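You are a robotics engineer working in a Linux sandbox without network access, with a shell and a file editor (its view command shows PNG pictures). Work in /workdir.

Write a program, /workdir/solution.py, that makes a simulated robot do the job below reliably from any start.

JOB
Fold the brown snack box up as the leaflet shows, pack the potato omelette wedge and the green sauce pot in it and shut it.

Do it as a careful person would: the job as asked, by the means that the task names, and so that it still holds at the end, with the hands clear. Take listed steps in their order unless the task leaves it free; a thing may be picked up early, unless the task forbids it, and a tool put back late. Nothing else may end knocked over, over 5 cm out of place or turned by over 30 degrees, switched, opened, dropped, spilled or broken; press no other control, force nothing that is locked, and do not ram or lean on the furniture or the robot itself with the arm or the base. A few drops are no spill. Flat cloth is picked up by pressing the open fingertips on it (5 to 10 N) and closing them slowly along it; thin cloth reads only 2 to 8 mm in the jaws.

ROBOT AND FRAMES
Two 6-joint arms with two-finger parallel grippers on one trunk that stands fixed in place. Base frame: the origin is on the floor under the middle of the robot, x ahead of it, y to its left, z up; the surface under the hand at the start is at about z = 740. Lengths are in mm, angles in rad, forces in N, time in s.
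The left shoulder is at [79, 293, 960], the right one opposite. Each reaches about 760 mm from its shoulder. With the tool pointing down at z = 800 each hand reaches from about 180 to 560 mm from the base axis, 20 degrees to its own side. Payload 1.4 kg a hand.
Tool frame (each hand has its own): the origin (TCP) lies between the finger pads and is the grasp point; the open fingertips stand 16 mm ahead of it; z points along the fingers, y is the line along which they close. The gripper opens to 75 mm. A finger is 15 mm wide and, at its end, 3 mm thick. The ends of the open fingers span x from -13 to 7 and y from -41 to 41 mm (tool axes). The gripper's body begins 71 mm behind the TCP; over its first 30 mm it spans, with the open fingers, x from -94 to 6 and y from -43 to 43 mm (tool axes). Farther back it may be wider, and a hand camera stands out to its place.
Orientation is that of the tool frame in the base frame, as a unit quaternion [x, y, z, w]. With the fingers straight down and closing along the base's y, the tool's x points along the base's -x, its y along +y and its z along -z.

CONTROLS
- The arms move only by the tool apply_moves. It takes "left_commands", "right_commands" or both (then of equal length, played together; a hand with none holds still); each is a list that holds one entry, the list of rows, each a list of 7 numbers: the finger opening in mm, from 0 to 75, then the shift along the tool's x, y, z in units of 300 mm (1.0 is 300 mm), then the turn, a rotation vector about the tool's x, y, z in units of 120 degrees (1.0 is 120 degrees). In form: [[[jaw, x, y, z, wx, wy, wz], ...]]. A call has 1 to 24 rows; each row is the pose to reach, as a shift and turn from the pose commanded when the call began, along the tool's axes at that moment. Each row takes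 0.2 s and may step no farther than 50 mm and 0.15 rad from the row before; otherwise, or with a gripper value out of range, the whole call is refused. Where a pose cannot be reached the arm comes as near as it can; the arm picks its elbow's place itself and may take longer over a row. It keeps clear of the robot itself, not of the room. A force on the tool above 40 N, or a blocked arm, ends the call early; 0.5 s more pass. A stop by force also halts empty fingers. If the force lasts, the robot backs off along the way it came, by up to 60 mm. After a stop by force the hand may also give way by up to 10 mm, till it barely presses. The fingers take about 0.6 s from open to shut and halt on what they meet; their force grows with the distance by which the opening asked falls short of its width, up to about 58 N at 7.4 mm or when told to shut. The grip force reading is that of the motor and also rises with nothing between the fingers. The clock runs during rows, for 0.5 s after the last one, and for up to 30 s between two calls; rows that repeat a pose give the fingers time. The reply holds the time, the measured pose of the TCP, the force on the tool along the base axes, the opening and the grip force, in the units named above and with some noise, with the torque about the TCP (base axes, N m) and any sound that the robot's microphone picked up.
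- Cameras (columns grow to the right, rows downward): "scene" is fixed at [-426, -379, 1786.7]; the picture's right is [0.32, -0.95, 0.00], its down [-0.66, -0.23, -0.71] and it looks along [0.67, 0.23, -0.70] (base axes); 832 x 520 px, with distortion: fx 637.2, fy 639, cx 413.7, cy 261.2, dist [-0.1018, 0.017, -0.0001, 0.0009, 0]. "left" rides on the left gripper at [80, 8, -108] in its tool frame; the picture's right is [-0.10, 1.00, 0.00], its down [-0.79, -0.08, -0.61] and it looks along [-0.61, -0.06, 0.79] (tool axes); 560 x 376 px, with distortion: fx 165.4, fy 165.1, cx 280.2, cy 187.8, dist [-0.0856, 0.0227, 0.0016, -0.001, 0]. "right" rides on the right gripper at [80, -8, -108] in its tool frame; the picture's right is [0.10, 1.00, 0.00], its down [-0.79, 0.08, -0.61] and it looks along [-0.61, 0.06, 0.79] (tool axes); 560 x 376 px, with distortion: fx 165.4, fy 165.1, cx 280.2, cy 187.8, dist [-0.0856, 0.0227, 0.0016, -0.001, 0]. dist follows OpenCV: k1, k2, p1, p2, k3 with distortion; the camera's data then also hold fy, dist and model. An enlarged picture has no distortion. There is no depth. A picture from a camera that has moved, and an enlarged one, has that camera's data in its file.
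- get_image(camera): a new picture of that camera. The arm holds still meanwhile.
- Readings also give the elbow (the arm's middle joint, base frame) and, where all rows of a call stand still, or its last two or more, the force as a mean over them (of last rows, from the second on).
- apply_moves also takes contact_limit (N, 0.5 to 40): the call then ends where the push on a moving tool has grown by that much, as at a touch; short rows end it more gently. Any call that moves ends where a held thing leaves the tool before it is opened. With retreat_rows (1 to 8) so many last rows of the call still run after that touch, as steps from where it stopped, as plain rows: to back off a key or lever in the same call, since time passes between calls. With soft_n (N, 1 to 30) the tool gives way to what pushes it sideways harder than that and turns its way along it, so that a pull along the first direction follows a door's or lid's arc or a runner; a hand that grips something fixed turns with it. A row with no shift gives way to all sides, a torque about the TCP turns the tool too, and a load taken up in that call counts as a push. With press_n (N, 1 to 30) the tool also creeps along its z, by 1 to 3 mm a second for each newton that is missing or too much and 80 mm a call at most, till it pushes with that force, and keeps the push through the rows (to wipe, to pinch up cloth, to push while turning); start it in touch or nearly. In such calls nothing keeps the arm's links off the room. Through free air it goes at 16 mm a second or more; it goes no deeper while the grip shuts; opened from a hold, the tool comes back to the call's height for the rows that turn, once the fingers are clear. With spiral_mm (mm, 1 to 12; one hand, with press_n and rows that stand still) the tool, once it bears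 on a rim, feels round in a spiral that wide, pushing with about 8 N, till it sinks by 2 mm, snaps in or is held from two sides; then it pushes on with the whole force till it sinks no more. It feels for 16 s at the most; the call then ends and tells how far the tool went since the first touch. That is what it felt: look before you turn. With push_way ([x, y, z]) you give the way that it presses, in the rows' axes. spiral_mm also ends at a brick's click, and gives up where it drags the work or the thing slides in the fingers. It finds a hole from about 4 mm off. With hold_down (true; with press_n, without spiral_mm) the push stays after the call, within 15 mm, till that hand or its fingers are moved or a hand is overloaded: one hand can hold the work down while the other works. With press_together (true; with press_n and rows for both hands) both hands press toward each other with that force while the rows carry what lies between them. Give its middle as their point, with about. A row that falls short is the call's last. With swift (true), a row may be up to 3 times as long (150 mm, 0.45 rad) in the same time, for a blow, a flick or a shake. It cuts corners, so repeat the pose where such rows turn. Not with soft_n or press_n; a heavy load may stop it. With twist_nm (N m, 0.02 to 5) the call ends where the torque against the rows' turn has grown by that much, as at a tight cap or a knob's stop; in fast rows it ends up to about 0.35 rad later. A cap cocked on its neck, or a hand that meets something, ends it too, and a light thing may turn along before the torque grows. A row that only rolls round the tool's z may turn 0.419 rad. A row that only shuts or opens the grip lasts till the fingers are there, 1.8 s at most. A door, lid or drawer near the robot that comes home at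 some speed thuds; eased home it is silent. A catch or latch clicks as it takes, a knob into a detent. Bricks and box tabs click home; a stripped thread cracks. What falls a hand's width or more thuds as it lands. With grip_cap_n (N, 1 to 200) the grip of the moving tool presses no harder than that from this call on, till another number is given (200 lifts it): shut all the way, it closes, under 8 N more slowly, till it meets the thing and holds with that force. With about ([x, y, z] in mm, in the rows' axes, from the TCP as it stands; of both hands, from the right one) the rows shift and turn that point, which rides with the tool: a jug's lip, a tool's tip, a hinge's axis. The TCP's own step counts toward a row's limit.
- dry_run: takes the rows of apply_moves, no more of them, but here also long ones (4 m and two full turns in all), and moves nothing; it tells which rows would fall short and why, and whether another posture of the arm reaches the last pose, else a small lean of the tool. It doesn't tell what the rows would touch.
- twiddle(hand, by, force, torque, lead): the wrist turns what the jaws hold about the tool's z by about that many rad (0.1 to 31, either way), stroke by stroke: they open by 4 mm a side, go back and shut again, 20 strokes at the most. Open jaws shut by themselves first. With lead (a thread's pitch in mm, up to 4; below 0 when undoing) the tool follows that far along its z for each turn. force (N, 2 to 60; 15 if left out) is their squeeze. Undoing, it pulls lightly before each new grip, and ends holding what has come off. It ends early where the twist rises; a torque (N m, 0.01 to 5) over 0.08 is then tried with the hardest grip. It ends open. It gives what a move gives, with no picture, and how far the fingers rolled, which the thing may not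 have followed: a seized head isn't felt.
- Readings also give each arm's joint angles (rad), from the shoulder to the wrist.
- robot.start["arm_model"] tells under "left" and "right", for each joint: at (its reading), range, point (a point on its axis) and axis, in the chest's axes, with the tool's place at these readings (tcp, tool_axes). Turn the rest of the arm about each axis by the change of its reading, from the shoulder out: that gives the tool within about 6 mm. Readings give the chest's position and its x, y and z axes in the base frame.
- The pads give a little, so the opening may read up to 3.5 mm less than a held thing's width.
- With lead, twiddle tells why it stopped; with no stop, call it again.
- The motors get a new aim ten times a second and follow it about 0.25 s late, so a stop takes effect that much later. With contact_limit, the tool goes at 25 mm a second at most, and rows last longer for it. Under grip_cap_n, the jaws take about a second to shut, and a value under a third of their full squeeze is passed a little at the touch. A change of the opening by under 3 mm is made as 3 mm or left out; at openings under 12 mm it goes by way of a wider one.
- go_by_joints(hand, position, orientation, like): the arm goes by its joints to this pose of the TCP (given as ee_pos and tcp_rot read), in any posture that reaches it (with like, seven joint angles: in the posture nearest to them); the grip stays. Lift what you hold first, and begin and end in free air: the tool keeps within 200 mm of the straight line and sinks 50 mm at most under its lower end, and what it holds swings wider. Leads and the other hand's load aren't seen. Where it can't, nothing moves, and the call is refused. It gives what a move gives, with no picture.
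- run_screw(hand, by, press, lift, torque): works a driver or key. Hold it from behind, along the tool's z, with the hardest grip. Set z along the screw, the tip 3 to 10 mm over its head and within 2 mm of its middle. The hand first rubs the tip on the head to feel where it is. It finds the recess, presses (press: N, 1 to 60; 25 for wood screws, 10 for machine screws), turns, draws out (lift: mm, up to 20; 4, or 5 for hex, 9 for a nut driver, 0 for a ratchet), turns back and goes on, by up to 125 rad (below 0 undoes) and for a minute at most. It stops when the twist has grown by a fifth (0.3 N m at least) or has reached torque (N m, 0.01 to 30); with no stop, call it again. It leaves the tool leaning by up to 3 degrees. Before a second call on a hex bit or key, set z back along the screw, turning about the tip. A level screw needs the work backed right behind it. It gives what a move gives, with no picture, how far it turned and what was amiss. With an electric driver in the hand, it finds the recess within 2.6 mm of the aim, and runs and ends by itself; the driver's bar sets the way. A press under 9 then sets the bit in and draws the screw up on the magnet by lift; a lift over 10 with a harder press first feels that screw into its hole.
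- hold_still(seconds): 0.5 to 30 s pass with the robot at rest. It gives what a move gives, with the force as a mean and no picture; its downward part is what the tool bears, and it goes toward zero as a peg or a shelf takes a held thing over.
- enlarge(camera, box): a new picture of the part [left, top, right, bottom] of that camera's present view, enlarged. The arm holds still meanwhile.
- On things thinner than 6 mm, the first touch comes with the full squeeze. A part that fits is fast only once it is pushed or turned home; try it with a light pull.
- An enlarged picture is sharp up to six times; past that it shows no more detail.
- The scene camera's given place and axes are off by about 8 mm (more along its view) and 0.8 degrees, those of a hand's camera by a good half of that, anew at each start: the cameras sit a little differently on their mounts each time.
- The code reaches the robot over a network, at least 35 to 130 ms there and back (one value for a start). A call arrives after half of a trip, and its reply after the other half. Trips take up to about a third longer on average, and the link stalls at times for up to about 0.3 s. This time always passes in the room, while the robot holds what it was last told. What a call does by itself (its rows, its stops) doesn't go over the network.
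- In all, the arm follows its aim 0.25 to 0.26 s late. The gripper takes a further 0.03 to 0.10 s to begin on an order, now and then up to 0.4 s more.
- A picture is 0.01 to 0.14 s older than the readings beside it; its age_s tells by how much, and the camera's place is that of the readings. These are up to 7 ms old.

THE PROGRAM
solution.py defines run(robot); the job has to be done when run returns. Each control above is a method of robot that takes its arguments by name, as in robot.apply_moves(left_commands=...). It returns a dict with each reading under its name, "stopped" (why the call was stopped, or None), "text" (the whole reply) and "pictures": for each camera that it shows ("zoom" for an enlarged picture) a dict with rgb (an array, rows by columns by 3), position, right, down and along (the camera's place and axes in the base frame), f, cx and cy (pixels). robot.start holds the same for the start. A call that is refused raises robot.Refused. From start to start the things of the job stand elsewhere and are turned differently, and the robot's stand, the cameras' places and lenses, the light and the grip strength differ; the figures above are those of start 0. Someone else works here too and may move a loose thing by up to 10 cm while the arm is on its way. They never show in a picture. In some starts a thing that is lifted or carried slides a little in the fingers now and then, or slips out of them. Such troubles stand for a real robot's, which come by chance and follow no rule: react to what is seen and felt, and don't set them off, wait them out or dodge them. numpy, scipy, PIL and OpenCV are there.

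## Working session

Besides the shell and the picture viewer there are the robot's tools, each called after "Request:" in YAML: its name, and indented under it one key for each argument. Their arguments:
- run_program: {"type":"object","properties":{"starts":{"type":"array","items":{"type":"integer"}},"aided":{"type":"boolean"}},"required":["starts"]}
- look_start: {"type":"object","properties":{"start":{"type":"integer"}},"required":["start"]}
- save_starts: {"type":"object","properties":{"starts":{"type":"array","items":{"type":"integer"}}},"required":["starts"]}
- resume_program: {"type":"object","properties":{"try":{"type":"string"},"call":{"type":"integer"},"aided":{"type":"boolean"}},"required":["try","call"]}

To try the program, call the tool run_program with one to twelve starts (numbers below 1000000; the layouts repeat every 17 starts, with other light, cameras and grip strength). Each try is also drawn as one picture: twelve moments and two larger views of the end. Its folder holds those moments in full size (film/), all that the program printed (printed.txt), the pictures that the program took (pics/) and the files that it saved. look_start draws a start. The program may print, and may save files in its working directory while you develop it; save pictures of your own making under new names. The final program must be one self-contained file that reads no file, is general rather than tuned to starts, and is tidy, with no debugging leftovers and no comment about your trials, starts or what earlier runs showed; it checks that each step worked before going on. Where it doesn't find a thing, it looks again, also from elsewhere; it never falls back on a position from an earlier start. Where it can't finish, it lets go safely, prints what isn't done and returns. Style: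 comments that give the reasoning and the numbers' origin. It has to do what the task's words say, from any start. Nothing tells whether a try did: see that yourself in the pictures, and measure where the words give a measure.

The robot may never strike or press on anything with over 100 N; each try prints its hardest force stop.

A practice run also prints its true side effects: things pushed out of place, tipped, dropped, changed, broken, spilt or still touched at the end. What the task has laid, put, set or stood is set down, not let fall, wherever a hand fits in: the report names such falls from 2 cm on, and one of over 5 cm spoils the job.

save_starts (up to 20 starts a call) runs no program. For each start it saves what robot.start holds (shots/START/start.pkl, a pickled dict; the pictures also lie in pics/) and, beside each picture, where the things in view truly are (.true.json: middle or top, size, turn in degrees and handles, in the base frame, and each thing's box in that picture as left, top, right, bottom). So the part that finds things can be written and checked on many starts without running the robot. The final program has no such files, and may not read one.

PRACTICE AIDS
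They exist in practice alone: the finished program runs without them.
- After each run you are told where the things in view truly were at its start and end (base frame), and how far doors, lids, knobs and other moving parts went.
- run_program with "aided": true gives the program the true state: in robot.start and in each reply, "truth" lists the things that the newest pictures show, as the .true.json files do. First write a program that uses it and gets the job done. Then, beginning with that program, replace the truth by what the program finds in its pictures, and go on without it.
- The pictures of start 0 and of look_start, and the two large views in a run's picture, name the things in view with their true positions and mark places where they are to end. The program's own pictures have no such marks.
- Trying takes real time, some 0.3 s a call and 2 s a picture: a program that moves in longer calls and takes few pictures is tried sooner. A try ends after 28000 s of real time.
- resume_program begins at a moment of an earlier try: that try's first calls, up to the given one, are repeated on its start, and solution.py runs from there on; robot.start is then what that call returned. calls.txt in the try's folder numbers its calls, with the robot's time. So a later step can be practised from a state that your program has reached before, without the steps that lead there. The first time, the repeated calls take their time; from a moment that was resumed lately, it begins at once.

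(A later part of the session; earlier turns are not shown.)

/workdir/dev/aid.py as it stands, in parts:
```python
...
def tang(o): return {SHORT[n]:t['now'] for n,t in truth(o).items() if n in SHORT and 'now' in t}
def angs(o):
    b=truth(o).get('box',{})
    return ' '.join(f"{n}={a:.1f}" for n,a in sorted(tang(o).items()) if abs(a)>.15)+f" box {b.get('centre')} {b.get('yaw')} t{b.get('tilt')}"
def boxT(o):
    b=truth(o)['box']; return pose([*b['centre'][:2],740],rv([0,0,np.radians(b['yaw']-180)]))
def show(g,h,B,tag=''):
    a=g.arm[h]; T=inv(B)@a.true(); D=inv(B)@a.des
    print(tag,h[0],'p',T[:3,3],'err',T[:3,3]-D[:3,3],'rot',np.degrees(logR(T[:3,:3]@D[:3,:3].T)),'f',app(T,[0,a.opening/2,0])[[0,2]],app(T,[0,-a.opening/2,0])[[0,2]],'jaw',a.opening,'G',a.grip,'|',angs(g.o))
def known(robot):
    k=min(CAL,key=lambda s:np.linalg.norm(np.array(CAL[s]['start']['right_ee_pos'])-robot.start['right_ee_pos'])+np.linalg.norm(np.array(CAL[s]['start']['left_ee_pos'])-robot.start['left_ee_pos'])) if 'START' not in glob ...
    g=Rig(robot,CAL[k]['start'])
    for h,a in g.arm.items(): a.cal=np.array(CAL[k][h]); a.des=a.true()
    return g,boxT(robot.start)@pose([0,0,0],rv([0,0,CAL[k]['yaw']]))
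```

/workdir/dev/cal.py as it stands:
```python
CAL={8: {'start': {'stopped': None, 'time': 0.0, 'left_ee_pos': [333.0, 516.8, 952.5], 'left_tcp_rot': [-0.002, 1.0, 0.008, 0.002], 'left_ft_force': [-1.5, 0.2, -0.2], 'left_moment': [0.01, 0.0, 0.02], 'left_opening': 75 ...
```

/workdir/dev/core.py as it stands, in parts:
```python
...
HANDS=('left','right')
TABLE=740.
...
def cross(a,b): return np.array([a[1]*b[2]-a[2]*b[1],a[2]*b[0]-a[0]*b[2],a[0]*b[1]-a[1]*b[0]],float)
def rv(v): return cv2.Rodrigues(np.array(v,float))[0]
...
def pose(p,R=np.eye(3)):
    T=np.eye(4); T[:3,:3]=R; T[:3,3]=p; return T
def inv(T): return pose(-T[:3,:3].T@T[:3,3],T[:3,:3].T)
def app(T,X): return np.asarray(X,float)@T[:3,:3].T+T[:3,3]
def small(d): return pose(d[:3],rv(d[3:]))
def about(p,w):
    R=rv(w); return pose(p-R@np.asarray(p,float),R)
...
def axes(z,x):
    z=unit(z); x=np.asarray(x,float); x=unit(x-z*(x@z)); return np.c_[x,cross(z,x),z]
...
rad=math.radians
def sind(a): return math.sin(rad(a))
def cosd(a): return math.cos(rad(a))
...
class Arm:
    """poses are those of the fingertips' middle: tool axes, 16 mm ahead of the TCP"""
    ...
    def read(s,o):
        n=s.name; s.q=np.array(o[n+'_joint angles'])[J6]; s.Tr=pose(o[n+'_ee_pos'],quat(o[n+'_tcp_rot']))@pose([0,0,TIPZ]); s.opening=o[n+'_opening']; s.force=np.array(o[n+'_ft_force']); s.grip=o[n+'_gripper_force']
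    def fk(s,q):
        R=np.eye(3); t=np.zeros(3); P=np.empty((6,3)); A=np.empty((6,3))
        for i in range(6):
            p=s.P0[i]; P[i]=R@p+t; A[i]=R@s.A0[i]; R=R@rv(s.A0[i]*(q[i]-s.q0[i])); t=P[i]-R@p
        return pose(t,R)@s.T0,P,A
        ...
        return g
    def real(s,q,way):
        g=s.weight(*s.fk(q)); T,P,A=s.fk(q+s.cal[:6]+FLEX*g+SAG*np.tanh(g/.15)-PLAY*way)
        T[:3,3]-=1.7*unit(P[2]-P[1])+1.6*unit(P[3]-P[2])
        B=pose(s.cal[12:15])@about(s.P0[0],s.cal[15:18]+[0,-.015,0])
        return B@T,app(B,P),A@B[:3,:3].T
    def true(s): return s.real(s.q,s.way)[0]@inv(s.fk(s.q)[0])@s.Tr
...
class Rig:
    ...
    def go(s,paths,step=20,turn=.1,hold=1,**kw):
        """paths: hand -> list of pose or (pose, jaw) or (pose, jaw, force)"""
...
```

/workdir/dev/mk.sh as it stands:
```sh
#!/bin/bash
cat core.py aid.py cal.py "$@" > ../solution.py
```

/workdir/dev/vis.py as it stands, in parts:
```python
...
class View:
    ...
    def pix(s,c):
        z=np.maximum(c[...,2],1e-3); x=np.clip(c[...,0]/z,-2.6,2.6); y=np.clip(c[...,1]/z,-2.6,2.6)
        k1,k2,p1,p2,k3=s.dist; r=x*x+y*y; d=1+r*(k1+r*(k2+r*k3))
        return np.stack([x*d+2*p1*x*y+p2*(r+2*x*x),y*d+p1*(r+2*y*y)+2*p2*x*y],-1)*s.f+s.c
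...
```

Request:
run_program:
  starts: [4]
  aided: true

```text
start 4: the program ran to its end; ended at 143 s after 85 calls; force stops 0; side effects: none; picture: runs/014_start4/film.png
truly, at the start (base frame, mm): brown snack box middle [399.0, -251.0, 741.0], turned 132.0 degrees; potato omelette wedge middle [595.0, -5.0, 752.0], turned -109.0 degrees; brown snack box inside top [398.0, -251.0, 742.0], turned 132.0 degrees; green sauce pot middle [416.0, 73.0, 752.0], turned 107.0 degrees; brown snack box right side wall middle [325.0, -167.0, 741.0], turned to -0.0 degrees (shut 90.0, open 0.0); brown snack box back wall middle [330.0, -313.0, 741.0], turned to -0.0 degrees (shut 90.0, open 0.0); brown snack box lid middle [263.0, -372.0, 741.0], turned to -0.0 degrees (shut 90.0, open 0.0); brown snack box right ear middle [391.0, -108.0, 741.0], turned to -0.0 degrees (shut 90.0, open 0.0); brown snack box front wall middle [469.0, -188.0, 741.0], turned to -0.0 degrees (shut 90.0, open 0.0); brown snack box left side wall middle [474.0, -334.0, 741.0], turned to -0.0 degrees (shut 90.0, open 0.0); brown snack box wall top middle [494.0, -166.0, 741.0], turned to -0.0 degrees (shut 90.0, open 0.0); brown snack box inner wall middle [518.0, -144.0, 741.0], turned to -0.0 degrees (shut 90.0, open 0.0); brown snack box left ear middle [540.0, -275.0, 741.0], turned to -0.0 degrees (shut 90.0, open 0.0); brown snack box lid flap middle [200.0, -429.0, 741.0], turned to 0.0 degrees (shut 90.0, open 0.0); leaflet middle [626.0, -415.0, 873.0], turned -136.0 degrees
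truly, at the end (base frame, mm): brown snack box middle [413.0, -268.0, 741.0], turned 130.0 degrees; potato omelette wedge middle [595.0, -5.0, 752.0], turned -109.0 degrees; brown snack box inside top [412.0, -269.0, 742.0], turned 130.0 degrees; green sauce pot middle [416.0, 73.0, 752.0], turned 107.0 degrees; brown snack box left side wall middle [485.0, -354.0, 741.0], turned to 0.1 degrees (shut 90.0, open 0.0); brown snack box left ear middle [553.0, -296.0, 741.0], turned to 0.1 degrees (shut 90.0, open 0.0); leaflet middle [626.0, -415.0, 873.0], turned -136.0 degrees; brown snack box front wall middle [485.0, -208.0, 741.0], turned to 0.1 degrees (shut 90.0, open 0.0); brown snack box back wall middle [342.0, -328.0, 741.0], turned to 0.0 degrees (shut 90.0, open 0.0); brown snack box wall top middle [510.0, -187.0, 741.0], turned to 0.0 degrees (shut 90.0, open 0.0); brown snack box inner wall middle [536.0, -165.0, 741.0], turned to 0.0 degrees (shut 90.0, open 0.0); brown snack box lid middle [273.0, -385.0, 741.0], turned to -0.0 degrees (shut 90.0, open 0.0); brown snack box right side wall middle [341.0, -182.0, 741.0], turned to 0.4 degrees (shut 90.0, open 0.0); brown snack box right ear middle [410.0, -125.0, 741.0], turned to 0.0 degrees (shut 90.0, open 0.0); brown snack box lid flap middle [208.0, -440.0, 741.0], turned to 0.0 degrees (shut 90.0, open 0.0)
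truly, parts that move: brown snack box right side wall turns from 90 (shut) to 0 (open) degrees: -0 at the start, -0.1 to 8.5 on the way, 0.4 at the end; brown snack box back wall turns from 90 (shut) to 0 (open) degrees: -0 at the start, -0 to -0 on the way, 0 at the end; brown snack box lid turns from 90 (shut) to 0 (open) degrees: -0 at the start, -0 to -0 on the way, -0 at the end; brown snack box right ear turns from 90 (shut) to 0 (open) degrees: -0 at the start, -0 to -0 on the way, 0 at the end; brown snack box front wall turns from 90 (shut) to 0 (open) degrees: -0 at the start, -0 to 0.1 on the way, 0.1 at the end; brown snack box left side wall turns from 90 (shut) to 0 (open) degrees: -0 at the start, -0 to 0.2 on the way, 0.1 at the end; brown snack box wall top turns from 90 (shut) to 0 (open) degrees: -0 at the start, -0 to -0 on the way, 0 at the end; brown snack box inner wall turns from 90 (shut) to 0 (open) degrees: -0 at the start, -0 to -0 on the way, 0 at the end
.0, 741.0] 131.0 t0
pinch -1 6 r p [-108.    -2.2   -1.9] err [ 0.1 -2.2 -2.7] rot [-0.3 -0.8  0.1] f [-142.8   -2.4] [-73.1  -1.4] jaw 69.7 G 6.0 |  box [406.0, -258.0, 741.0] 131.0 t0
turn7 r p [-107.2   -1.7    3.1] err [ 0.5 -1.7 -2. ] rot [-0.7 -0.8  0.2] f [-141.8    6.9] [-72.7  -0.6] jaw 69.5 G 4.4 | wall-=8.5 box [406.0, -258.0, 741.0] 131.0 t0
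[8.5, 8.5, 8.5, 8.5, 8.5, 8.5]
up  box [412.0, -265.0, 741.0] 130.0 t0
pinch -1 10 r p [-109.9   -2.7   -1.5] err [-1.8 -2.7 -2.3] rot [-0.6 -0.6  0.1] f [-140.2   -1.8] [-79.7  -1.2] jaw 60.5 G 4.9 | wall-=0.3 box [413.0, -266.0, 741.0] 130.0 t0
turn7 r p [-109.8   -2.2    2.8] err [-2.  -2.2 -1.2] rot [-0.7 -0.5  0.4] f [-139.8    6.2] [-79.7  -0.7] jaw 60.5 G 3.3 | wall-=7.8 box [413.0, -266.0, 741.0] 130.0 t0
[7.8, 7.8, 7.8, 7.8, 7.8, 7.9]
up  box [414.0, -268.0, 741.0] 130.0 t0
pinch -1 3 r p [-108.2   -2.3   -1.8] err [-0.1 -2.3 -2.6] rot [-0.4 -0.7 -0. ] f [-142.9   -2.2] [-73.4  -1.4] jaw 69.5 G 5.0 |  box [413.0, -268.0, 741.0] 130.0 t0
turn18 r p [-102.9   -0.8    8.4] err [ 3.3 -0.8 -3.2] rot [-0.5 -1.2  0. ] f [-132.    17.2] [-73.7  -0.4] jaw 60.9 G 0.1 | wall-=0.3 box [413.0, -267.0, 741.0] 130.0 t0
[0.3, 0.3, 0.3, 0.3, 0.3, 0.3]
up wall-=0.3 box [413.0, -268.0, 741.0] 130.0 t0
pinch 1 6 r p [106.3  -1.3  -2.6] err [-1.8 -1.3 -3.4] rot [ 0.2  0.8 -0.2] f [71.3 -2.1] [141.3  -3. ] jaw 70.0 G 4.4 | wall+=0.2 wall-=0.3 box [413.0, -267.0, 741.0] 130.0 t0
turn7 r p [102.1  -1.4   1.3] err [-5.6 -1.4 -3.8] rot [ 0.3  1.6 -0.1] f [72.6 -1.5] [131.7   4.1] jaw 59.4 G 0.1 | wall-=0.3 box [414.0, -268.0, 741.0] 130.0 t0
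[0.1, 0.1, 0.1, 0.1, 0.1, 0.1]
up wall-=0.3 box [413.0, -268.0, 741.0] 130.0 t0
pinch 1 3 r p [105.6  -1.8  -2.8] err [-2.5 -1.8 -3.6] rot [ 0.1  0.8 -0.2] f [69.6 -2.2] [141.5  -3.3] jaw 71.9 G 3.3 | wall-=0.3 box [413.0, -268.0, 741.0] 130.0 t0
turn7 r p [100.6  -1.9   1.1] err [-7.1 -1.9 -4.2] rot [0.2 1.8 0. ] f [71.4 -1.5] [129.8   3.8] jaw 58.7 G 0.1 | wall-=0.3 box [414.0, -269.0, 741.0] 130.0 t0
[0.0, 0.0, 0.0, 0.0, 0.0, 0.0]
up wall-=0.3 box [414.0, -269.0, 741.0] 130.0 t0
pinch 1 6 r p [105.4  -1.3  -2.9] err [-2.7 -1.3 -3.7] rot [0.2 0.9 0.1] f [70.6 -2.3] [140.1  -3.5] jaw 69.5 G 3.9 | wall+=0.2 wall-=0.4 box [413.0, -268.0, 741.0] 130.0 t0
turn25 r p [98.5 -1.6 10.1] err [-5.9 -1.6 -5.4] rot [0.1 2.2 0.2] f [71.3 -1.3] [125.7  21.5] jaw 59.0 G 0.1 | wall-=0.4 box [414.0, -269.0, 741.0] 130.0 t0
[0.1, 0.1, 0.1, 0.1, 0.1, 0.1]
up wall-=0.4 box [413.0, -268.0, 741.0] 130.0 t0
```

```bash
cd /workdir/dev; head -4 ../runs/014_start4/printed.txt; cat > e9.py <<'E'
def run(robot):
    g,B=known(robot); print(B[:3,3],angs(g.o)); h='right'; a=g.arm[h]
    g.go({'left':[pose([300,350,1000],axes([0,0,-1],[-1,0,0]))]})
    for sx,cap,P,t0,pic in [(1,6,12,0,1),(1,12,12,0,0),(1,12,22,0,0),(1,6,12,-3,0),(1,12,20,-3,0),(1,6,12,2,0)]:
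        B=boxT(g.o)
        R=rv([0,-sx*rad(t0),0])@axes([0,0,-1],[0,-1,0]); T=pose([sx*(142.6+3-37.5),0,.8],R)
        g.go({h:[B@pose([0,0,50])@T,B@pose([0,0,8])@T]})
        g.go({h:[B@T]},step=4)
        F=(0,0,-P)
        g.go({h:[(B@T,75,F)]},hold=1)
        a.jaw=50; g.go({h:[(B@T,50,F)]},hold=4,grip_cap_n=cap); show(g,h,B,f'pinch {sx} {cap} {P} {t0}')
        p=np.array([sx*(142.6-a.opening),0,0]); L=[]
        for k in(1,2,3,4,6,8):
            if pic and k<5: robot.enlarge(camera=h,box=[195,140,285,200])
            W=about(p,[0,-sx*rad(k),0])@T
            g.go({h:[(B@W,50,(0,0,-P))]},turn=.07,hold=0); M=inv(B)@a.true()
            L.append(f"[{app(M,[0,-a.opening/2,0])[2]:.1f} {app(M,[0,a.opening/2,0])[2]:.1f} j{a.opening} G{a.grip} a{tang(g.o).get('wall+')}]")
        print(*L)
        g.go({h:[(B@W,50),(B@pose([0,0,10])@W,50),(B@pose([0,0,50])@T,75)]},grip_cap_n=200)
E
./mk.sh e9.py
```

```text
[ 399. -251.  740.]  box [399.0, -251.0, 741.0] 132.0 t0
pinch -1 3 r p [-108.    -2.    -1.5] err [ 0.1 -2.  -2.3] rot [-0.3 -0.7 -0.2] f [-143.    -1.9] [-73.   -1.1] jaw 70.0 G 6.7 |  box [399.0, -250.0, 741.0] 132.0 t0
turn7 r p [-107.3   -2.     3. ] err [ 0.4 -2.  -2.1] rot [-1.  -1.1  0.1] f [-142.     6.6] [-72.7  -0.6] jaw 69.7 G 5.5 | wall-=7.9 box [399.0, -250.0, 741.0] 132.0 t0
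[7.9, 7.9, 7.9, 7.9, 7.9, 8.0]
```

Request:
run_program:
  starts: [4]
  aided: true

```text
start 4: the program ran to its end; ended at 89 s after 71 calls; force stops 0; side effects: none; picture: runs/015_start4/film.png
truly, at the start (base frame, mm): brown snack box middle [399.0, -251.0, 741.0], turned 132.0 degrees; potato omelette wedge middle [595.0, -5.0, 752.0], turned -109.0 degrees; brown snack box inside top [398.0, -251.0, 742.0], turned 132.0 degrees; green sauce pot middle [416.0, 73.0, 752.0], turned 107.0 degrees; brown snack box right side wall middle [325.0, -167.0, 741.0], turned to -0.0 degrees (shut 90.0, open 0.0); brown snack box back wall middle [330.0, -313.0, 741.0], turned to -0.0 degrees (shut 90.0, open 0.0); brown snack box lid middle [263.0, -372.0, 741.0], turned to -0.0 degrees (shut 90.0, open 0.0); brown snack box right ear middle [391.0, -108.0, 741.0], turned to -0.0 degrees (shut 90.0, open 0.0); brown snack box front wall middle [469.0, -188.0, 741.0], turned to -0.0 degrees (shut 90.0, open 0.0); brown snack box left side wall middle [474.0, -334.0, 741.0], turned to -0.0 degrees (shut 90.0, open 0.0); brown snack box wall top middle [494.0, -166.0, 741.0], turned to -0.0 degrees (shut 90.0, open 0.0); brown snack box inner wall middle [518.0, -144.0, 741.0], turned to -0.0 degrees (shut 90.0, open 0.0); brown snack box left ear middle [540.0, -275.0, 741.0], turned to -0.0 degrees (shut 90.0, open 0.0); brown snack box lid flap middle [200.0, -429.0, 741.0], turned to 0.0 degrees (shut 90.0, open 0.0); leaflet middle [626.0, -415.0, 873.0], turned -136.0 degrees
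truly, at the end (base frame, mm): brown snack box middle [380.0, -237.0, 741.0], turned 134.0 degrees; potato omelette wedge middle [595.0, -5.0, 752.0], turned -109.0 degrees; brown snack box inside top [379.0, -238.0, 742.0], turned 134.0 degrees; green sauce pot middle [416.0, 73.0, 752.0], turned 107.0 degrees; brown snack box left side wall middle [459.0, -317.0, 741.0], turned to 0.0 degrees (shut 90.0, open 0.0); brown snack box left ear middle [522.0, -254.0, 741.0], turned to 0.5 degrees (shut 90.0, open 0.0); brown snack box front wall middle [447.0, -172.0, 741.0], turned to 0.0 degrees (shut 90.0, open 0.0); brown snack box back wall middle [314.0, -302.0, 741.0], turned to -0.0 degrees (shut 90.0, open 0.0); brown snack box wall top middle [470.0, -148.0, 741.0], turned to -0.0 degrees (shut 90.0, open 0.0); leaflet middle [626.0, -415.0, 873.0], turned -136.0 degrees; brown snack box inner wall middle [494.0, -125.0, 741.0], turned to -0.0 degrees (shut 90.0, open 0.0); brown snack box lid middle [250.0, -365.0, 741.0], turned to -0.0 degrees (shut 90.0, open 0.0); brown snack box right side wall middle [302.0, -157.0, 741.0], turned to 0.0 degrees (shut 90.0, open 0.0); brown snack box right ear middle [365.0, -95.0, 741.0], turned to 0.0 degrees (shut 90.0, open 0.0); brown snack box lid flap middle [189.0, -425.0, 741.0], turned to 0.0 degrees (shut 90.0, open 0.0)
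truly, parts that move: brown snack box right side wall turns from 90 (shut) to 0 (open) degrees: -0 at the start, -0 to -0 on the way, 0 at the end; brown snack box back wall turns from 90 (shut) to 0 (open) degrees: -0 at the start, -0 to -0 on the way, -0 at the end; brown snack box lid turns from 90 (shut) to 0 (open) degrees: -0 at the start, -0 to -0 on the way, -0 at the end; brown snack box right ear turns from 90 (shut) to 0 (open) degrees: -0 at the start, -0 to -0 on the way, 0 at the end; brown snack box front wall turns from 90 (shut) to 0 (open) degrees: -0 at the start, -0 to 0.1 on the way, 0 at the end; brown snack box left side wall turns from 90 (shut) to 0 (open) degrees: -0 at the start, -0 to 7.2 on the way, 0 at the end; brown snack box wall top turns from 90 (shut) to 0 (open) degrees: -0 at the start, -0 to -0 on the way, -0 at the end; brown snack box inner wall turns from 90 (shut) to 0 (open) degrees: -0 at the start, -0 to -0 on the way, -0 at the end
[ 399. -251.  740.]  box [399.0, -251.0, 741.0] 132.0 t0
pinch 1 6 12 0 r p [105.4  -1.4  -2.7] err [-2.7 -1.4 -3.5] rot [ 0.5  1.1 -0.4] f [69. -2.] [141.9  -3.4] jaw 73.0 G 6.7 |  box [399.0, -251.0, 741.0] 132.0 t0
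[-2.6 -1.8 j73.0 G6.2 a0.0] [-1.8 -1.7 j53.2 G0.1 a0.0] [-1.2 -1.6 j50.2 G0.0 a0.0] [-0.5 -1.6 j50.2 G0.0 a0.0] [1.2 -1.5 j50.2 G0.1 a0.0] [3.1 -1.6 j50.2 G0.0 a0.0]
pinch 1 12 12 0 r p [107.8  -1.3  -2.4] err [-0.3 -1.3 -3.2] rot [ 0.3  0.5 -0.3] f [82.1 -2.1] [133.6  -2.6] jaw 51.5 G 3.8 |  box [398.0, -249.0, 741.0] 132.0 t0
[-2.3 -2.1 j50.6 G0.0 a-0.0] [-1.0 -2.1 j50.6 G0.1 a-0.0] [-0.2 -2.0 j50.6 G0.0 a-0.0] [0.9 -2.0 j50.6 G0.1 a-0.0] [2.5 -2.0 j50.6 G0.1 a-0.0] [4.2 -2.1 j50.6 G0.1 a-0.0]
pinch 1 12 22 0 r p [104.6  -0.8  -4.5] err [-3.5 -0.8 -5.3] rot [0.2 1.1 0.2] f [68.3 -3.8] [140.9  -5.3] jaw 72.6 G 7.5 | wall+=0.2 box [390.0, -245.0, 741.0] 133.0 t0
[-4.3 -3.7 j51.7 G2.9 a-0.0] [-3.8 -3.5 j50.8 G0.0 a0.0] [-3.0 -3.4 j50.8 G0.0 a0.0] [-2.0 -3.4 j50.8 G0.0 a0.0] [-0.3 -3.4 j50.8 G0.1 a0.0] [1.8 -3.1 j50.6 G0.1 a0.0]
pinch 1 6 12 -3 r p [111.5  -0.5  -3.3] err [ 3.4 -0.5 -4.1] rot [-0.  -0.7 -0.2] f [82.4 -2.2] [140.5  -4.4] jaw 58.1 G 4.8 | ear+=0.5 box [388.0, -243.0, 741.0] 133.0 t0
[-3.7 -1.7 j58.1 G4.5 a0.4] [-2.8 -1.6 j58.1 G5.0 a1.2] [-1.3 -1.5 j58.1 G5.1 a2.6] [-0.7 -1.6 j58.1 G4.7 a3.3] [1.5 -1.3 j58.1 G4.9 a5.2] [3.3 -1.5 j58.1 G4.3 a7.1]
pinch 1 12 20 -3 r p [110.2   0.5  -4.3] err [ 2.1  0.5 -5.1] rot [-0.2 -0.8  0. ] f [78.7 -3.1] [141.7  -5.5] jaw 63.1 G 11.3 | ear+=0.5 box [382.0, -237.0, 741.0] 134.0 t0
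[-5.1 -3.1 j63.1 G11.0 a0.4] [-4.4 -3.1 j63.1 G11.4 a1.2] [-3.0 -2.7 j63.1 G10.9 a2.3] [-2.5 -2.9 j62.9 G10.4 a3.0] [-0.1 -2.6 j62.9 G10.4 a5.1] [2.0 -2.7 j62.9 G9.2 a7.2]
pinch 1 6 12 2 r p [97.8 -0.9 -2.1] err [-10.3  -0.9  -2.9] rot [ 0.2  2.3 -0.2] f [73.2 -2. ] [122.5  -2.3] jaw 49.3 G 0.0 | ear+=0.5 box [380.0, -236.0, 741.0] 135.0 t0
[-1.3 -1.6 j49.3 G0.1 a0.0] [-0.6 -1.6 j49.3 G0.1 a0.0] [0.3 -1.8 j49.3 G0.1 a0.0] [1.1 -1.7 j49.3 G0.1 a0.0] [2.6 -1.7 j49.3 G0.1 a0.0] [4.6 -1.6 j49.3 G0.0 a0.0]
```

```bash
cd /workdir/dev
python - <<'E'
from core import *
np.set_printoptions(precision=3)
for s in (0,4,8):
  st=pickle.load(open(f'../shots/{s}/start.pkl','rb'))
  for h in HANDS:
    a=Arm(h,st); T,P,A=a.fk(np.array([0,0,0,0,np.pi/2,0])); print(h,P.round(1).tolist(),A.round(2).tolist(),T[:3].round(2).tolist(),a.lo,a.hi)
E
```

```text
left [[60.0, 300.0, 919.1], [80.0, 299.9, 960.0], [80.0, 300.0, 1224.0], [19.9, 300.0, 1469.0], [-19.6, 300.0, 1543.0], [19.9, 300.0, 1578.3]] [[0.0, 0.0, -1.0], [0.0, 1.0, 0.0], [0.0, 1.0, -0.0], [0.0, 1.0, -0.0], [-1.0, 0.0, 0.0], [-0.0, -0.0, -1.0]] [[1.0, 0.0, 0.0, 63.96], [-0.0, 1.0, 0.0, 300.0], [-0.0, -0.0, 1.0, 1725.34]] [-2.583 -1.536  0.035 -1.536  0.035 -2.059] [3.019 2.059 3.054 1.536 3.107 2.059]
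right [[60.0, -300.0, 919.1], [80.0, -300.0, 960.0], [80.0, -300.0, 1224.0], [20.1, -299.9, 1469.0], [-19.4, -300.0, 1543.0], [20.1, -300.0, 1578.3]] [[0.0, 0.0, 1.0], [0.0, 1.0, 0.0], [0.0, 1.0, -0.0], [0.0, 1.0, -0.0], [1.0, -0.0, 0.0], [0.0, -0.0, 1.0]] [[1.0, 0.0, 0.0, 64.07], [-0.0, 1.0, -0.0, -300.06], [-0.0, 0.0, 1.0, 1725.29]] [-2.583 -1.536  0.035 -1.536  0.035 -2.059] [3.019 2.059 3.054 1.536 3.107 2.059]
left [[60.0, 300.0, 919.1], [80.0, 300.0, 960.0], [80.0, 300.0, 1224.0], [19.9, 300.0, 1469.0], [-19.6, 300.0, 1543.0], [19.9, 300.0, 1578.3]] [[0.0, 0.0, -1.0], [-0.0, 1.0, 0.0], [-0.0, 1.0, -0.0], [-0.0, 1.0, -0.0], [-1.0, -0.0, -0.0], [0.0, 0.0, -1.0]] [[1.0, -0.0, -0.0, 63.83], [0.0, 1.0, -0.0, 300.03], [0.0, 0.0, 1.0, 1725.32]] [-2.583 -1.536  0.035 -1.536  0.035 -2.059] [3.019 2.059 3.054 1.536 3.107 2.059]
right [[60.0, -300.0, 919.1], [80.0, -300.0, 960.0], [80.0, -300.0, 1224.0], [20.0, -300.0, 1469.0], [-19.5, -300.0, 1543.0], [20.0, -300.0, 1578.3]] [[0.0, 0.0, 1.0], [-0.0, 1.0, 0.0], [-0.0, 1.0, -0.0], [-0.0, 1.0, 0.0], [1.0, -0.0, 0.0], [-0.0, -0.0, 1.0]] [[1.0, -0.0, -0.0, 63.98], [0.0, 1.0, -0.0, -300.05], [0.0, 0.0, 1.0, 1725.3]] [-2.583 -1.536  0.035 -1.536  0.035 -2.059] [3.019 2.059 3.054 1.536 3.107 2.059]
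left [[60.0, 300.0, 919.1], [80.0, 300.0, 960.0], [80.1, 300.0, 1224.0], [20.1, 300.0, 1468.9], [-19.4, 300.0, 1543.0], [20.1, 300.0, 1578.3]] [[0.0, 0.0, -1.0], [-0.0, 1.0, 0.0], [-0.0, 1.0, -0.0], [-0.0, 1.0, 0.0], [-1.0, -0.0, 0.0], [-0.0, -0.0, -1.0]] [[1.0, -0.0, 0.0, 64.19], [0.0, 1.0, 0.0, 299.98], [-0.0, -0.0, 1.0, 1725.21]] [-2.583 -1.536  0.035 -1.536  0.035 -2.059] [3.019 2.059 3.054 1.536 3.107 2.059]
right [[60.0, -300.0, 919.1], [80.0, -299.9, 960.0], [80.0, -300.0, 1224.0], [20.0, -300.0, 1468.9], [-19.4, -300.0, 1542.9], [20.0, -300.0, 1578.2]] [[0.0, 0.0, 1.0], [0.0, 1.0, 0.0], [0.0, 1.0, 0.0], [0.0, 1.0, -0.0], [1.0, -0.0, 0.0], [-0.0, 0.0, 1.0]] [[1.0, 0.0, -0.0, 63.98], [-0.0, 1.0, 0.0, -300.0], [0.0, -0.0, 1.0, 1725.29]] [-2.583 -1.536  0.035 -1.536  0.035 -2.059] [3.019 2.059 3.054 1.536 3.107 2.059]
```

```bash
cd /workdir/dev; cat > e10.py <<'E'
def run(robot):
    g,B=known(robot); D=[]
    L=g.arm['left']; R=g.arm['right']
    # left camera looks along -y at the right hand
    C=inv(L.mount)[:3,:3]
    Tl=pose([330,130,900],axes([0,-1,-.55],[0,0,-1]))
    Tl=pose([330,130,860],axes([0.3,-1,-1.2],[0,0,-1]))
    g.go({'left':[Tl]})
    for x,j in(([-1,0,0],0),([-1,0,0],75),([0,-1,0],75),([0,-1,0],0),([0,1,0],75)):
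        T=pose([340,-130,800],axes([0,0,-1],x))
        try: g.go({'right':[(T,j)]},hold=3)
        except RuntimeError as e: print(e); continue
        D.append((robot.get_image(camera='left'),L.true()@L.mount@small(L.cal[6:12]),R.true(),j))
        Tc=D[-1][1]; c=app(inv(Tc),app(R.true(),[0,0,-110])); u=280+165*c[0]/c[2]; v=188+165*c[1]/c[2]; print(u,v)
        D.append((robot.enlarge(camera='left',box=[int(max(0,u-110)),int(max(0,v-90)),int(min(560,u+110)),int(min(376,v+90))]),Tc@inv(L.Tr@L.mount),R.true(),j))
    pickle.dump(D,open('hand.pkl','wb'))
E
sed -i 's/Tl=pose(\[330,130,860\].*/Tl=pose([340,90,850],axes([0.2,-1,-.75],[0,0,-1]))/' e10.py; ./mk.sh e10.py
```

```text
(no output)
```

Request:
run_program:
  starts: [8]
  aided: true

```text
start 8: the program ran to its end; ended at 26 s after 17 calls; force stops 0; side effects: none; picture: runs/016_start8/film.png
truly, at the start (base frame, mm): brown snack box middle [432.0, -111.0, 741.0], turned 177.0 degrees; potato omelette wedge middle [556.0, 153.0, 752.0], turned -171.0 degrees; brown snack box inside top [432.0, -112.0, 742.0], turned 177.0 degrees; green sauce pot middle [393.0, 127.0, 752.0], turned 123.0 degrees; brown snack box right side wall middle [320.0, -105.0, 741.0], turned to -0.0 degrees (shut 90.0, open 0.0); brown snack box right ear middle [325.0, -16.0, 741.0], turned to -0.0 degrees (shut 90.0, open 0.0); brown snack box back wall middle [427.0, -204.0, 741.0], turned to -0.0 degrees (shut 90.0, open 0.0); raw quail middle [420.0, 678.0, 771.0], turned -87.0 degrees; brown snack box front wall middle [437.0, -18.0, 741.0], turned to -0.0 degrees (shut 90.0, open 0.0); brown snack box wall top middle [438.0, 16.0, 741.0], turned to -0.0 degrees (shut 90.0, open 0.0);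 brown snack box inner wall middle [440.0, 49.0, 741.0], turned to -0.0 degrees (shut 90.0, open 0.0); brown snack box lid middle [422.0, -293.0, 741.0], turned to -0.0 degrees (shut 90.0, open 0.0); brown snack box left side wall middle [544.0, -116.0, 741.0], turned to -0.0 degrees (shut 90.0, open 0.0); wooden spit handle middle [530.0, 670.0, 753.0], turned -90.0 degrees; brown snack box left ear middle [548.0, -27.0, 741.0], turned to -0.0 degrees (shut 90.0, open 0.0); brown snack box lid flap middle [418.0, -378.0, 741.0], turned to 0.0 degrees (shut 90.0, open 0.0)
truly, at the end (base frame, mm): brown snack box middle [432.0, -111.0, 741.0], turned 177.0 degrees; potato omelette wedge middle [556.0, 153.0, 752.0], turned -171.0 degrees; brown snack box inside top [432.0, -112.0, 742.0], turned 177.0 degrees; green sauce pot middle [393.0, 127.0, 752.0], turned 123.0 degrees; brown snack box right side wall middle [320.0, -105.0, 741.0], turned to -0.0 degrees (shut 90.0, open 0.0); brown snack box right ear middle [325.0, -16.0, 741.0], turned to -0.0 degrees (shut 90.0, open 0.0); brown snack box back wall middle [427.0, -204.0, 741.0], turned to -0.0 degrees (shut 90.0, open 0.0); brown snack box front wall middle [437.0, -18.0, 741.0], turned to -0.0 degrees (shut 90.0, open 0.0); brown snack box inner wall middle [440.0, 49.0, 741.0], turned to -0.0 degrees (shut 90.0, open 0.0); brown snack box wall top middle [438.0, 16.0, 741.0], turned to -0.0 degrees (shut 90.0, open 0.0); brown snack box lid middle [422.0, -293.0, 741.0], turned to -0.0 degrees (shut 90.0, open 0.0); brown snack box left side wall middle [544.0, -116.0, 741.0], turned to -0.0 degrees (shut 90.0, open 0.0); brown snack box left ear middle [548.0, -27.0, 741.0], turned to -0.0 degrees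 (shut 90.0, open 0.0); brown snack box lid flap middle [418.0, -378.0, 741.0], turned to 0.0 degrees (shut 90.0, open 0.0)
truly, parts that move: brown snack box right side wall turns from 90 (shut) to 0 (open) degrees: -0 at the start, -0 to -0 on the way, -0 at the end; brown snack box right ear turns from 90 (shut) to 0 (open) degrees: -0 at the start, -0 to -0 on the way, -0 at the end; brown snack box back wall turns from 90 (shut) to 0 (open) degrees: -0 at the start, -0 to -0 on the way, -0 at the end; brown snack box front wall turns from 90 (shut) to 0 (open) degrees: -0 at the start, -0 to -0 on the way, -0 at the end; brown snack box wall top turns from 90 (shut) to 0 (open) degrees: -0 at the start, -0 to -0 on the way, -0 at the end; brown snack box inner wall turns from 90 (shut) to 0 (open) degrees: -0 at the start, -0 to -0 on the way, -0 at the end; brown snack box lid turns from 90 (shut) to 0 (open) degrees: -0 at the start, -0 to -0 on the way, -0 at the end; brown snack box left side wall turns from 90 (shut) to 0 (open) degrees: -0 at the start, -0 to -0 on the way, -0 at the end
269.1536116666701 211.15482973154252
269.20690833652185 210.54922630690288
269.06324186899883 210.54332530469088
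269.03673309484134 210.68961975392335
269.599832085294 210.96861869473594
```

```bash
cd /workdir/dev; cat > t10.py <<'E'
from core import *
import vis
D=pickle.load(open('../runs/016_start8/hand.pkl','rb')); ims=[]
for k,pl in((0,'xz'),(1,'xz'),(2,'yz'),(3,'yz'),(4,'yz')):
    o,Tc,T,j=D[2*k]; v0=vis.View(next(iter(o['pictures'].values()))); v=vis.View(next(iter(D[2*k+1][0]['pictures'].values()))); C=Tc@inv(v0.T)@v.T
    a=np.arange(-150,130,.6); z=np.arange(-300,15,.6); A,Z=np.meshgrid(a,z)
    X=np.stack([A,0*A,Z],-1) if pl=='xz' else np.stack([0*A+(5 if k<4 else -44),A,Z],-1)
    uv=v.pix(app(inv(C)@T,X)); im=v.read(uv,v.rgb); im=(255*(im/255.)**.55).astype('u1')[...,::-1].copy()
    for t in range(-140,130,20): cv2.line(im,(int((t+150)/.6),0),(int((t+150)/.6),999),(0,0,255) if t==0 else (255,160,0),1) if t%40==0 else 0
    for t in range(-280,10,40): cv2.line(im,(0,int((t+300)/.6)),(999,int((t+300)/.6)),(0,0,255) if t==0 else (255,160,0),1)
    print(app(inv(T),C[:3,3])); ims.append(im)
cv2.imwrite('../pics/m.png',np.hstack(ims))
E
python t10.py
```

```text
[ 27.4 365.4 -57.8]
[ 29.7 366.6 -58.5]
[-365.8   27.3  -58.5]
[-365.5   26.7  -58.8]
[366.6 -25.3 -57.4]
```

View /workdir/pics/m.png

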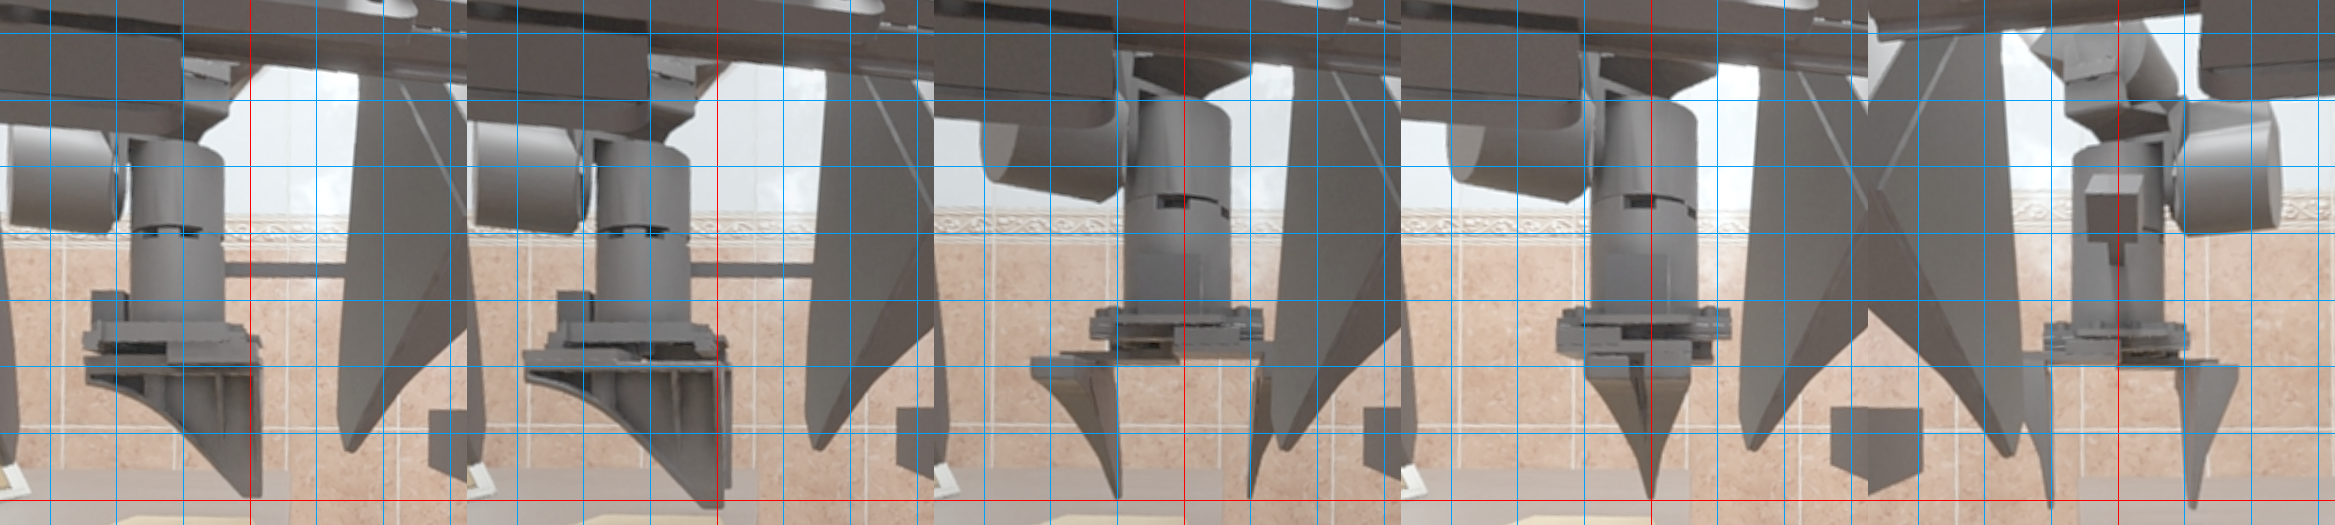

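```bash
cd /workdir/dev; cat > plan.py <<'E'
CARD=1.6
def _sym(*half): return [(x,y) for x,y in half]+[(-x,y) for x,y in half[::-1]]
def _side(s):
    wall=[(s*81,-59.6),(s*142.6,-59.6),(s*142.6,59.6),(s*81,59.6)]
    ear=[(s*82.5,59.6),(s*141.2,59.6),(s*141.2,99.5),(s*131.5,118.8),(s*82.5,118.8)]
    return wall[::s],ear[::s]
PANELS={
 'floor':(None,None,None,_sym((81,-62),(81,62))),
 'wall+':('floor',(81,0),(1,0),_side(1)[0]), 'wall-':('floor',(-81,0),(-1,0),_side(-1)[0]),
 'ear+':('wall+',(0,59.6),(0,1),_side(1)[1]), 'ear-':('wall-',(0,59.6),(0,1),_side(-1)[1]),
 'front':('floor',(0,62),(0,1),_sym((82,62),(82,124))),
 'top':('front',(0,124),(0,1),_sym((78.7,124),(78.7,129))),
 'inner':('top',(0,129),(0,1),_sym((78.5,129),(75.5,188.2))),
 'back':('floor',(0,-62),(0,-1),_sym((80.6,-124),(80.6,-62))),
 'lid':('back',(0,-124),(0,-1),_sym((77.2,-241),(77.2,-124))),
 'flap':('lid',(0,-241),(0,-1),_sym((61.4,-294.6),(73.1,-241))),
}
NAMES=list(PANELS); HINGES=NAMES[1:]
BOUNDS={n:(np.min(p[3],0),np.max(p[3],0)) for n,p in PANELS.items()}
UP=np.array([0,0,1.])
def frames(ang):
    M={'floor':np.eye(4)}
    for n in HINGES:
        par,p,d,_=PANELS[n]; M[n]=M[par]@about([*p,CARD/2],cross([*d,0],UP)*rad(ang.get(n,0)))
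    return M
def to_panel(n,T,X):
    c=app(inv(T),X); lo,hi=BOUNDS[n]; d=np.maximum(np.maximum(lo-c[...,:2],c[...,:2]-hi),0)
    return np.sqrt((d*d).sum(-1)+(c[...,2]-CARD/2)**2)-CARD/2
def _hand():
    P=[]
    for z,t,x0,n in((-2,2.4,-6,3),(-8,3.2,-11,3),(-15,4.2,-18,3),(-23,5.6,-25,4),(-32,7.5,-33,4),(-43,11.5,-43,4),(-56,17,-58,4),(-74,23,-92,5)):
        P+=[(x,s*t/2,z,t/2,s/2) for s in(1,-1) for x in np.linspace(x0+t/2,6-t/2,n)]
    P+=[(x,y,-97,14,0) for x in(-82,-44,-6) for y in(-32,0,32)]+[(-44,0,z,31,0) for z in(-125,-155,-190)]
    P+=[(x,0,-138,7,0) for x in(5,25,45,65)]+[(90,0,-136,26,0)]
    return np.array(P)
HAND=_hand(); FINGER=HAND[:,4]!=0; ENDS=HAND[:,2]>-20
def hand_points(T,jaw):
    X=HAND[:,:3]+np.multiply.outer(np.asarray(jaw,float),HAND[:,4])[...,None]*[0,1,0]
    return X@np.swapaxes(T[...,:3,:3],-1,-2)+T[...,None,:3,3]
RADII=np.r_[HAND[:,3],32,32,36,36,[36]*5,[38]*4]
def solve(a,T):
    """closed-form joints for true poses, how far each is from a limit (mm), and the arm's spheres"""
    s=1 if a.name=='right' else -1; T=inv(a.stand())@T; x,z=T[...,:3,0],T[...,:3,2]
    W=T[...,:3,3]-44*x-182.3*z; d=W-[*a.P0[0][:2],960]; az=np.arctan2(d[...,1],d[...,0])
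    out=np.stack([np.cos(az),np.sin(az),0*az],-1); side=np.stack([-np.sin(az),np.cos(az),0*az],-1); dot=lambda u,v:(u*v).sum(-1)
    e=-np.arcsin(np.clip(dot(z,side),-1,1)); f=np.arctan2(dot(z,out),z[...,2])%(2*np.pi); sf,cf=np.sin(f),np.cos(f)
    ex=cf[...,None]*out-sf[...,None]*UP; roll=np.arctan2(dot(x,np.cross(z,ex)),dot(x,ex))
    r=dot(d,out)-20-74*sf; h=d[...,2]-74*cf; L=np.hypot(r,h); u,v=262.3,250.6
    bend=np.arccos(np.clip((L*L-u*u-v*v)/(2*u*v),-1,1)); q2=np.arctan2(r,h)-np.arctan2(v*np.sin(bend),u+v*np.cos(bend)); q3=bend+.24
    q=np.stack([s*az,q2,q3,f-q2-q3,np.pi/2+s*e,s*roll],-1)-a.cal[:6]
    slack=np.minimum(u+v-6-L,(np.minimum(q-a.lo,a.hi-q).min(-1)-.05)*200)
    at=lambda r,h:np.array([*a.P0[0][:2],960])+out*(20+r)[...,None]+UP*h[...,None]
    S,E,K=at(0*r,0*r),at(u*np.sin(q2),u*np.cos(q2)),at(r,h)
    P=[W+55*ex,W+80*ex,K,K+30*ex]+[E+(K-E)*t for t in(0,.2,.4,.6,.8)]+[S+(E-S)*t for t in(.2,.4,.6,.8)]
    return q,slack,app(a.stand(),np.stack(P,-2))
def spheres(a,T,jaw):
    q,slack,P=solve(a,T); return q,slack,np.concatenate([hand_points(T,jaw*np.ones(T.shape[:-2])),P],-2)
def grid(leans=(0,15,28,40,50),turns=12,rolls=12):
    """tool orientations: lean from straight down, its direction, and the roll"""
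    return np.array([rv(rad(l)*np.array([math.sin(b),-math.cos(b),0]))@axes(-UP,[math.cos(r),math.sin(r),0]) for l in leans for b in np.arange(turns if l else 1)*2*np.pi/turns for r in np.arange(rolls)*2*np.pi/rolls])
def poses(P,R):
    P=np.asarray(P,float); T=np.zeros(np.broadcast_shapes(P.shape[:-1],R.shape[:-2])+(4,4)); T[...,:3,:3]=R; T[...,:3,3]=P; T[...,3,3]=1; return T
class Stuck(Exception): pass
class Planner(Rig):
    def setup(s):
        s.B=np.eye(4); s.ang={}; s.things={}; s.leaflet=None; s.edge=None
    def other(s,h): return s.arm[HANDS[h=='left']]
    def room(s,X,r,B=None):
        """clearance of spheres from the robot's stand and the leaflet"""
        d=abs(X-[5,0,880])-[105,440,25]; c=np.linalg.norm(np.maximum(d,0),axis=-1)+np.minimum(d.max(-1),0)
        c=np.minimum(c,np.hypot(X[...,0],X[...,1])-60)
        if s.leaflet is not None:
            x,y,z=np.moveaxis(app(inv(s.leaflet),X),-1,0)
            d=np.maximum(np.maximum(.452*z-.892*y,.976*(y-193)+.217*z),z-265); w=abs(x)-210
            c=np.minimum(c,np.hypot(np.maximum(d,0),np.maximum(w,0))+np.minimum(np.maximum(d,w),0))
        return c-r
    def margin(s,h,T,jaw,angs=None,touch=(),rival=True,B=None,parts=False):
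        """for paths T (choice, step): the least room to spare, in mm"""
        a=s.arm[h]; B=s.B if B is None else B; q,slack,X=spheres(a,T,jaw); n=len(HAND); r=RADII
        jump=abs(np.diff(q,axis=1)).max((1,2),initial=0)
        M={'reach':np.where(jump>2.5,-99,slack.min(1)),'table':(X[...,2]-r-TABLE)[...,np.r_[~ENDS,[True]*(len(r)-n)]].min((1,2))+2}
        ok=np.flatnonzero(np.minimum(M['reach'],M['table'])>-30); X=X[ok]
        def put(k,v): M[k]=np.minimum(M.get(k,99),np.full(len(T),99.)); M[k][ok]=np.minimum(M[k][ok],v)
        if len(ok):
            put('room',s.room(X[:,:,:-4],r[:-4]).min((1,2))-8)
            for k,(p,size) in s.things.items():
                if k not in touch:
                    d=X-p; put(k,(np.hypot(np.maximum(np.hypot(d[...,0],d[...,1])-size,0),np.maximum(d[...,2]-13,0))-r).min((1,2))-4)
            for i in range(T.shape[1]):
                ang=s.ang if angs is None else {**s.ang,**angs[i]}; F=frames(ang)
                for k in HINGES:
                    if F[k][2,2]>.97 and abs(F[k][2,3])<30: continue
                    use=np.r_[~FINGER,[True]*(len(r)-n)] if k in touch else slice(None)
                    put('box',(to_panel(k,B@F[k],X[:,i][:,use])-r[use]).min(1)-1)
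            if rival is not None:
                b=s.other(h); Y=spheres(b,b.des,b.jaw)[2] if rival is True else rival; big=np.flatnonzero((r>5)|(np.arange(len(r))<6))
                Y=Y.reshape(-1,len(r),3)[:,big].reshape(-1,3); ry=np.resize(r[big],len(Y)); Z=X[:,:,big]
                d2=(Z*Z).sum(-1)[...,None]+(Y*Y).sum(-1)-2*Z@Y.T
                put('rival',(np.sqrt(np.maximum(d2,0))-ry-r[big,None]).min((1,2,3))-12)
        return M if parts else np.min(list(M.values()),0)
    def choose(s,h,T,jaw,cost=0,enough=15,what='',**kw):
        """index of the best of the paths T, and its margin"""
        M=s.margin(h,T,jaw,parts=True,**kw); m=np.min(list(M.values()),0)
        i=int(np.argmax(np.minimum(m,enough)+.02*np.minimum(m,60)+4*np.minimum(m,0)-cost))
        if what: print(what,h,'z',(s.B[:3,:3].T@T[i,-1,:3,2]).round(2).tolist(),'x',(s.B[:3,:3].T@T[i,-1,:3,0]).round(2).tolist(),{k:round(v[i]) for k,v in M.items()})
        return i,m[i]
    def home(s,h):
        y=1 if h=='left' else -1
        return pose([290,y*250,1030],axes([.15,0,-1],[-1,0,0]))
    def travel(s,h,T,jaw=None):
        """by the joints to T, over the first way that is clear"""
        a=s.arm[h]; jaw=a.jaw if jaw is None else jaw; lift=lambda T,z:pose([0,0,max(z-T[2,3],0)])@T; best=None
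        back=lambda T,z:pose([*(a.P0[0]-T[:3,3])[:2]*.18,0])@lift(T,z); H=s.home(h)
        for via in ([],[lift(a.des,860),lift(T,860)],[lift(a.des,930),lift(T,930)],[back(a.des,900),back(T,900)],[back(a.des,980),back(T,980)],[H],[lift(a.des,900),H,lift(T,900)],[back(a.des,950),H,back(T,950)]):
            K=np.array([a.des,*via,T]); q,slack,_=solve(a,K); q=np.clip(q,a.lo+.03,a.hi-.03); q[:,2]=np.maximum(q[:,2],.5); W=[]
            for q0,q1 in zip(q,q[1:]):
                k=math.ceil(abs((q1-q0)*[1.6,1.6,1.2,1,1,1]).max()/.12+1e-6); W+=[a.real(q0+(q1-q0)*j/k,a.way)[0] for j in range(1,k+1)]
            W=np.array(W[:-1]+[T]); m=min(s.margin(h,W[None,i:i+1],max(jaw,a.jaw),parts=True).items(),key=lambda kv:0)[1] if 0 else None
            M=s.margin(h,W[None],max(jaw,a.jaw),parts=True); M.pop('reach'); m=min(min(v[0] for v in M.values()),W[:,2,3].min()-min(a.des[2,3],T[2,3])+25)
            if best is None or m>best[0]+3: best=m,W,M
            if m>12: break
        if best[0]<0: print('TIGHT travel',h,{k:round(v[0]) for k,v in best[2].items()})
        return s.go({h:[(W,jaw) for W in best[1]]},step=60,turn=.2,hold=0)
E
python - <<'E'
s=open('core.py').read()
s=s.replace("""        B=pose(s.cal[12:15])@about(s.P0[0],s.cal[15:18]+[0,-.015,0])
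        return B@T""","""        B=s.stand()
        return B@T""").replace("    def real(s,q,way):","    def stand(s): return pose(s.cal[12:15])@about(s.P0[0],s.cal[15:18]+[0,-.015,0])\n    def real(s,q,way):")
open('core.py','w').write(s)
s=open('plan.py').read()
s=s.replace("; m=min(s.margin(h,W[None,i:i+1],max(jaw,a.jaw),parts=True).items(),key=lambda kv:0)[1] if 0 else None","")
open('plan.py','w').write(s)
E
cat > t11.py <<'E'
for f in('core','aid','cal','plan'): exec(open(f+'.py').read())
class R: start=pickle.load(open('../shots/4/start.pkl','rb'))
g=Planner(R); g.setup(); rng=np.random.default_rng(0)
for h,a in g.arm.items():
    a.cal=np.array(CAL[4][h])
    for _ in range(3):
        q=np.array([0,.7,1.3,.8,1.5,0])+rng.uniform(-.6,.6,6); T=a.real(q,0)[0]; print(((solve(a,T)[0]-q)*1000).round(0))
a=g.arm['right']
for cam in(-1,1):
  for l in(0,10,20,30,40,45,50):
    r=np.arange(150,800,5.); T=poses(np.c_[60+r,0*r-300,0*r+745],axes([sind(l),0,-cosd(l)],[-1,0,0])@rv([0,0,0 if cam<0 else 1.57])); ok=solve(a,T)[1]>0; print(cam,l,r[ok].min(),r[ok].max())
E
python t11.py
```

```text
[-0.  7.  1. 12.  1.  0.]
[-0.  8.  1. -6. -3. -0.]
[-0.  6.  2. 10. -3. -0.]
[-0.  8.  2. 12. -0.  0.]
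[-0.  6.  1. -8. -1. -0.]
[-0.  8.  1.  9.  0. -0.]
-1 0 150.0 490.0
-1 10 150.0 535.0
-1 20 165.0 580.0
-1 30 215.0 625.0
-1 40 260.0 665.0
-1 45 280.0 685.0
-1 50 295.0 705.0
1 0 150.0 530.0
1 10 155.0 575.0
1 20 205.0 620.0
1 30 250.0 660.0
1 40 285.0 700.0
1 45 300.0 715.0
1 50 320.0 730.0
```

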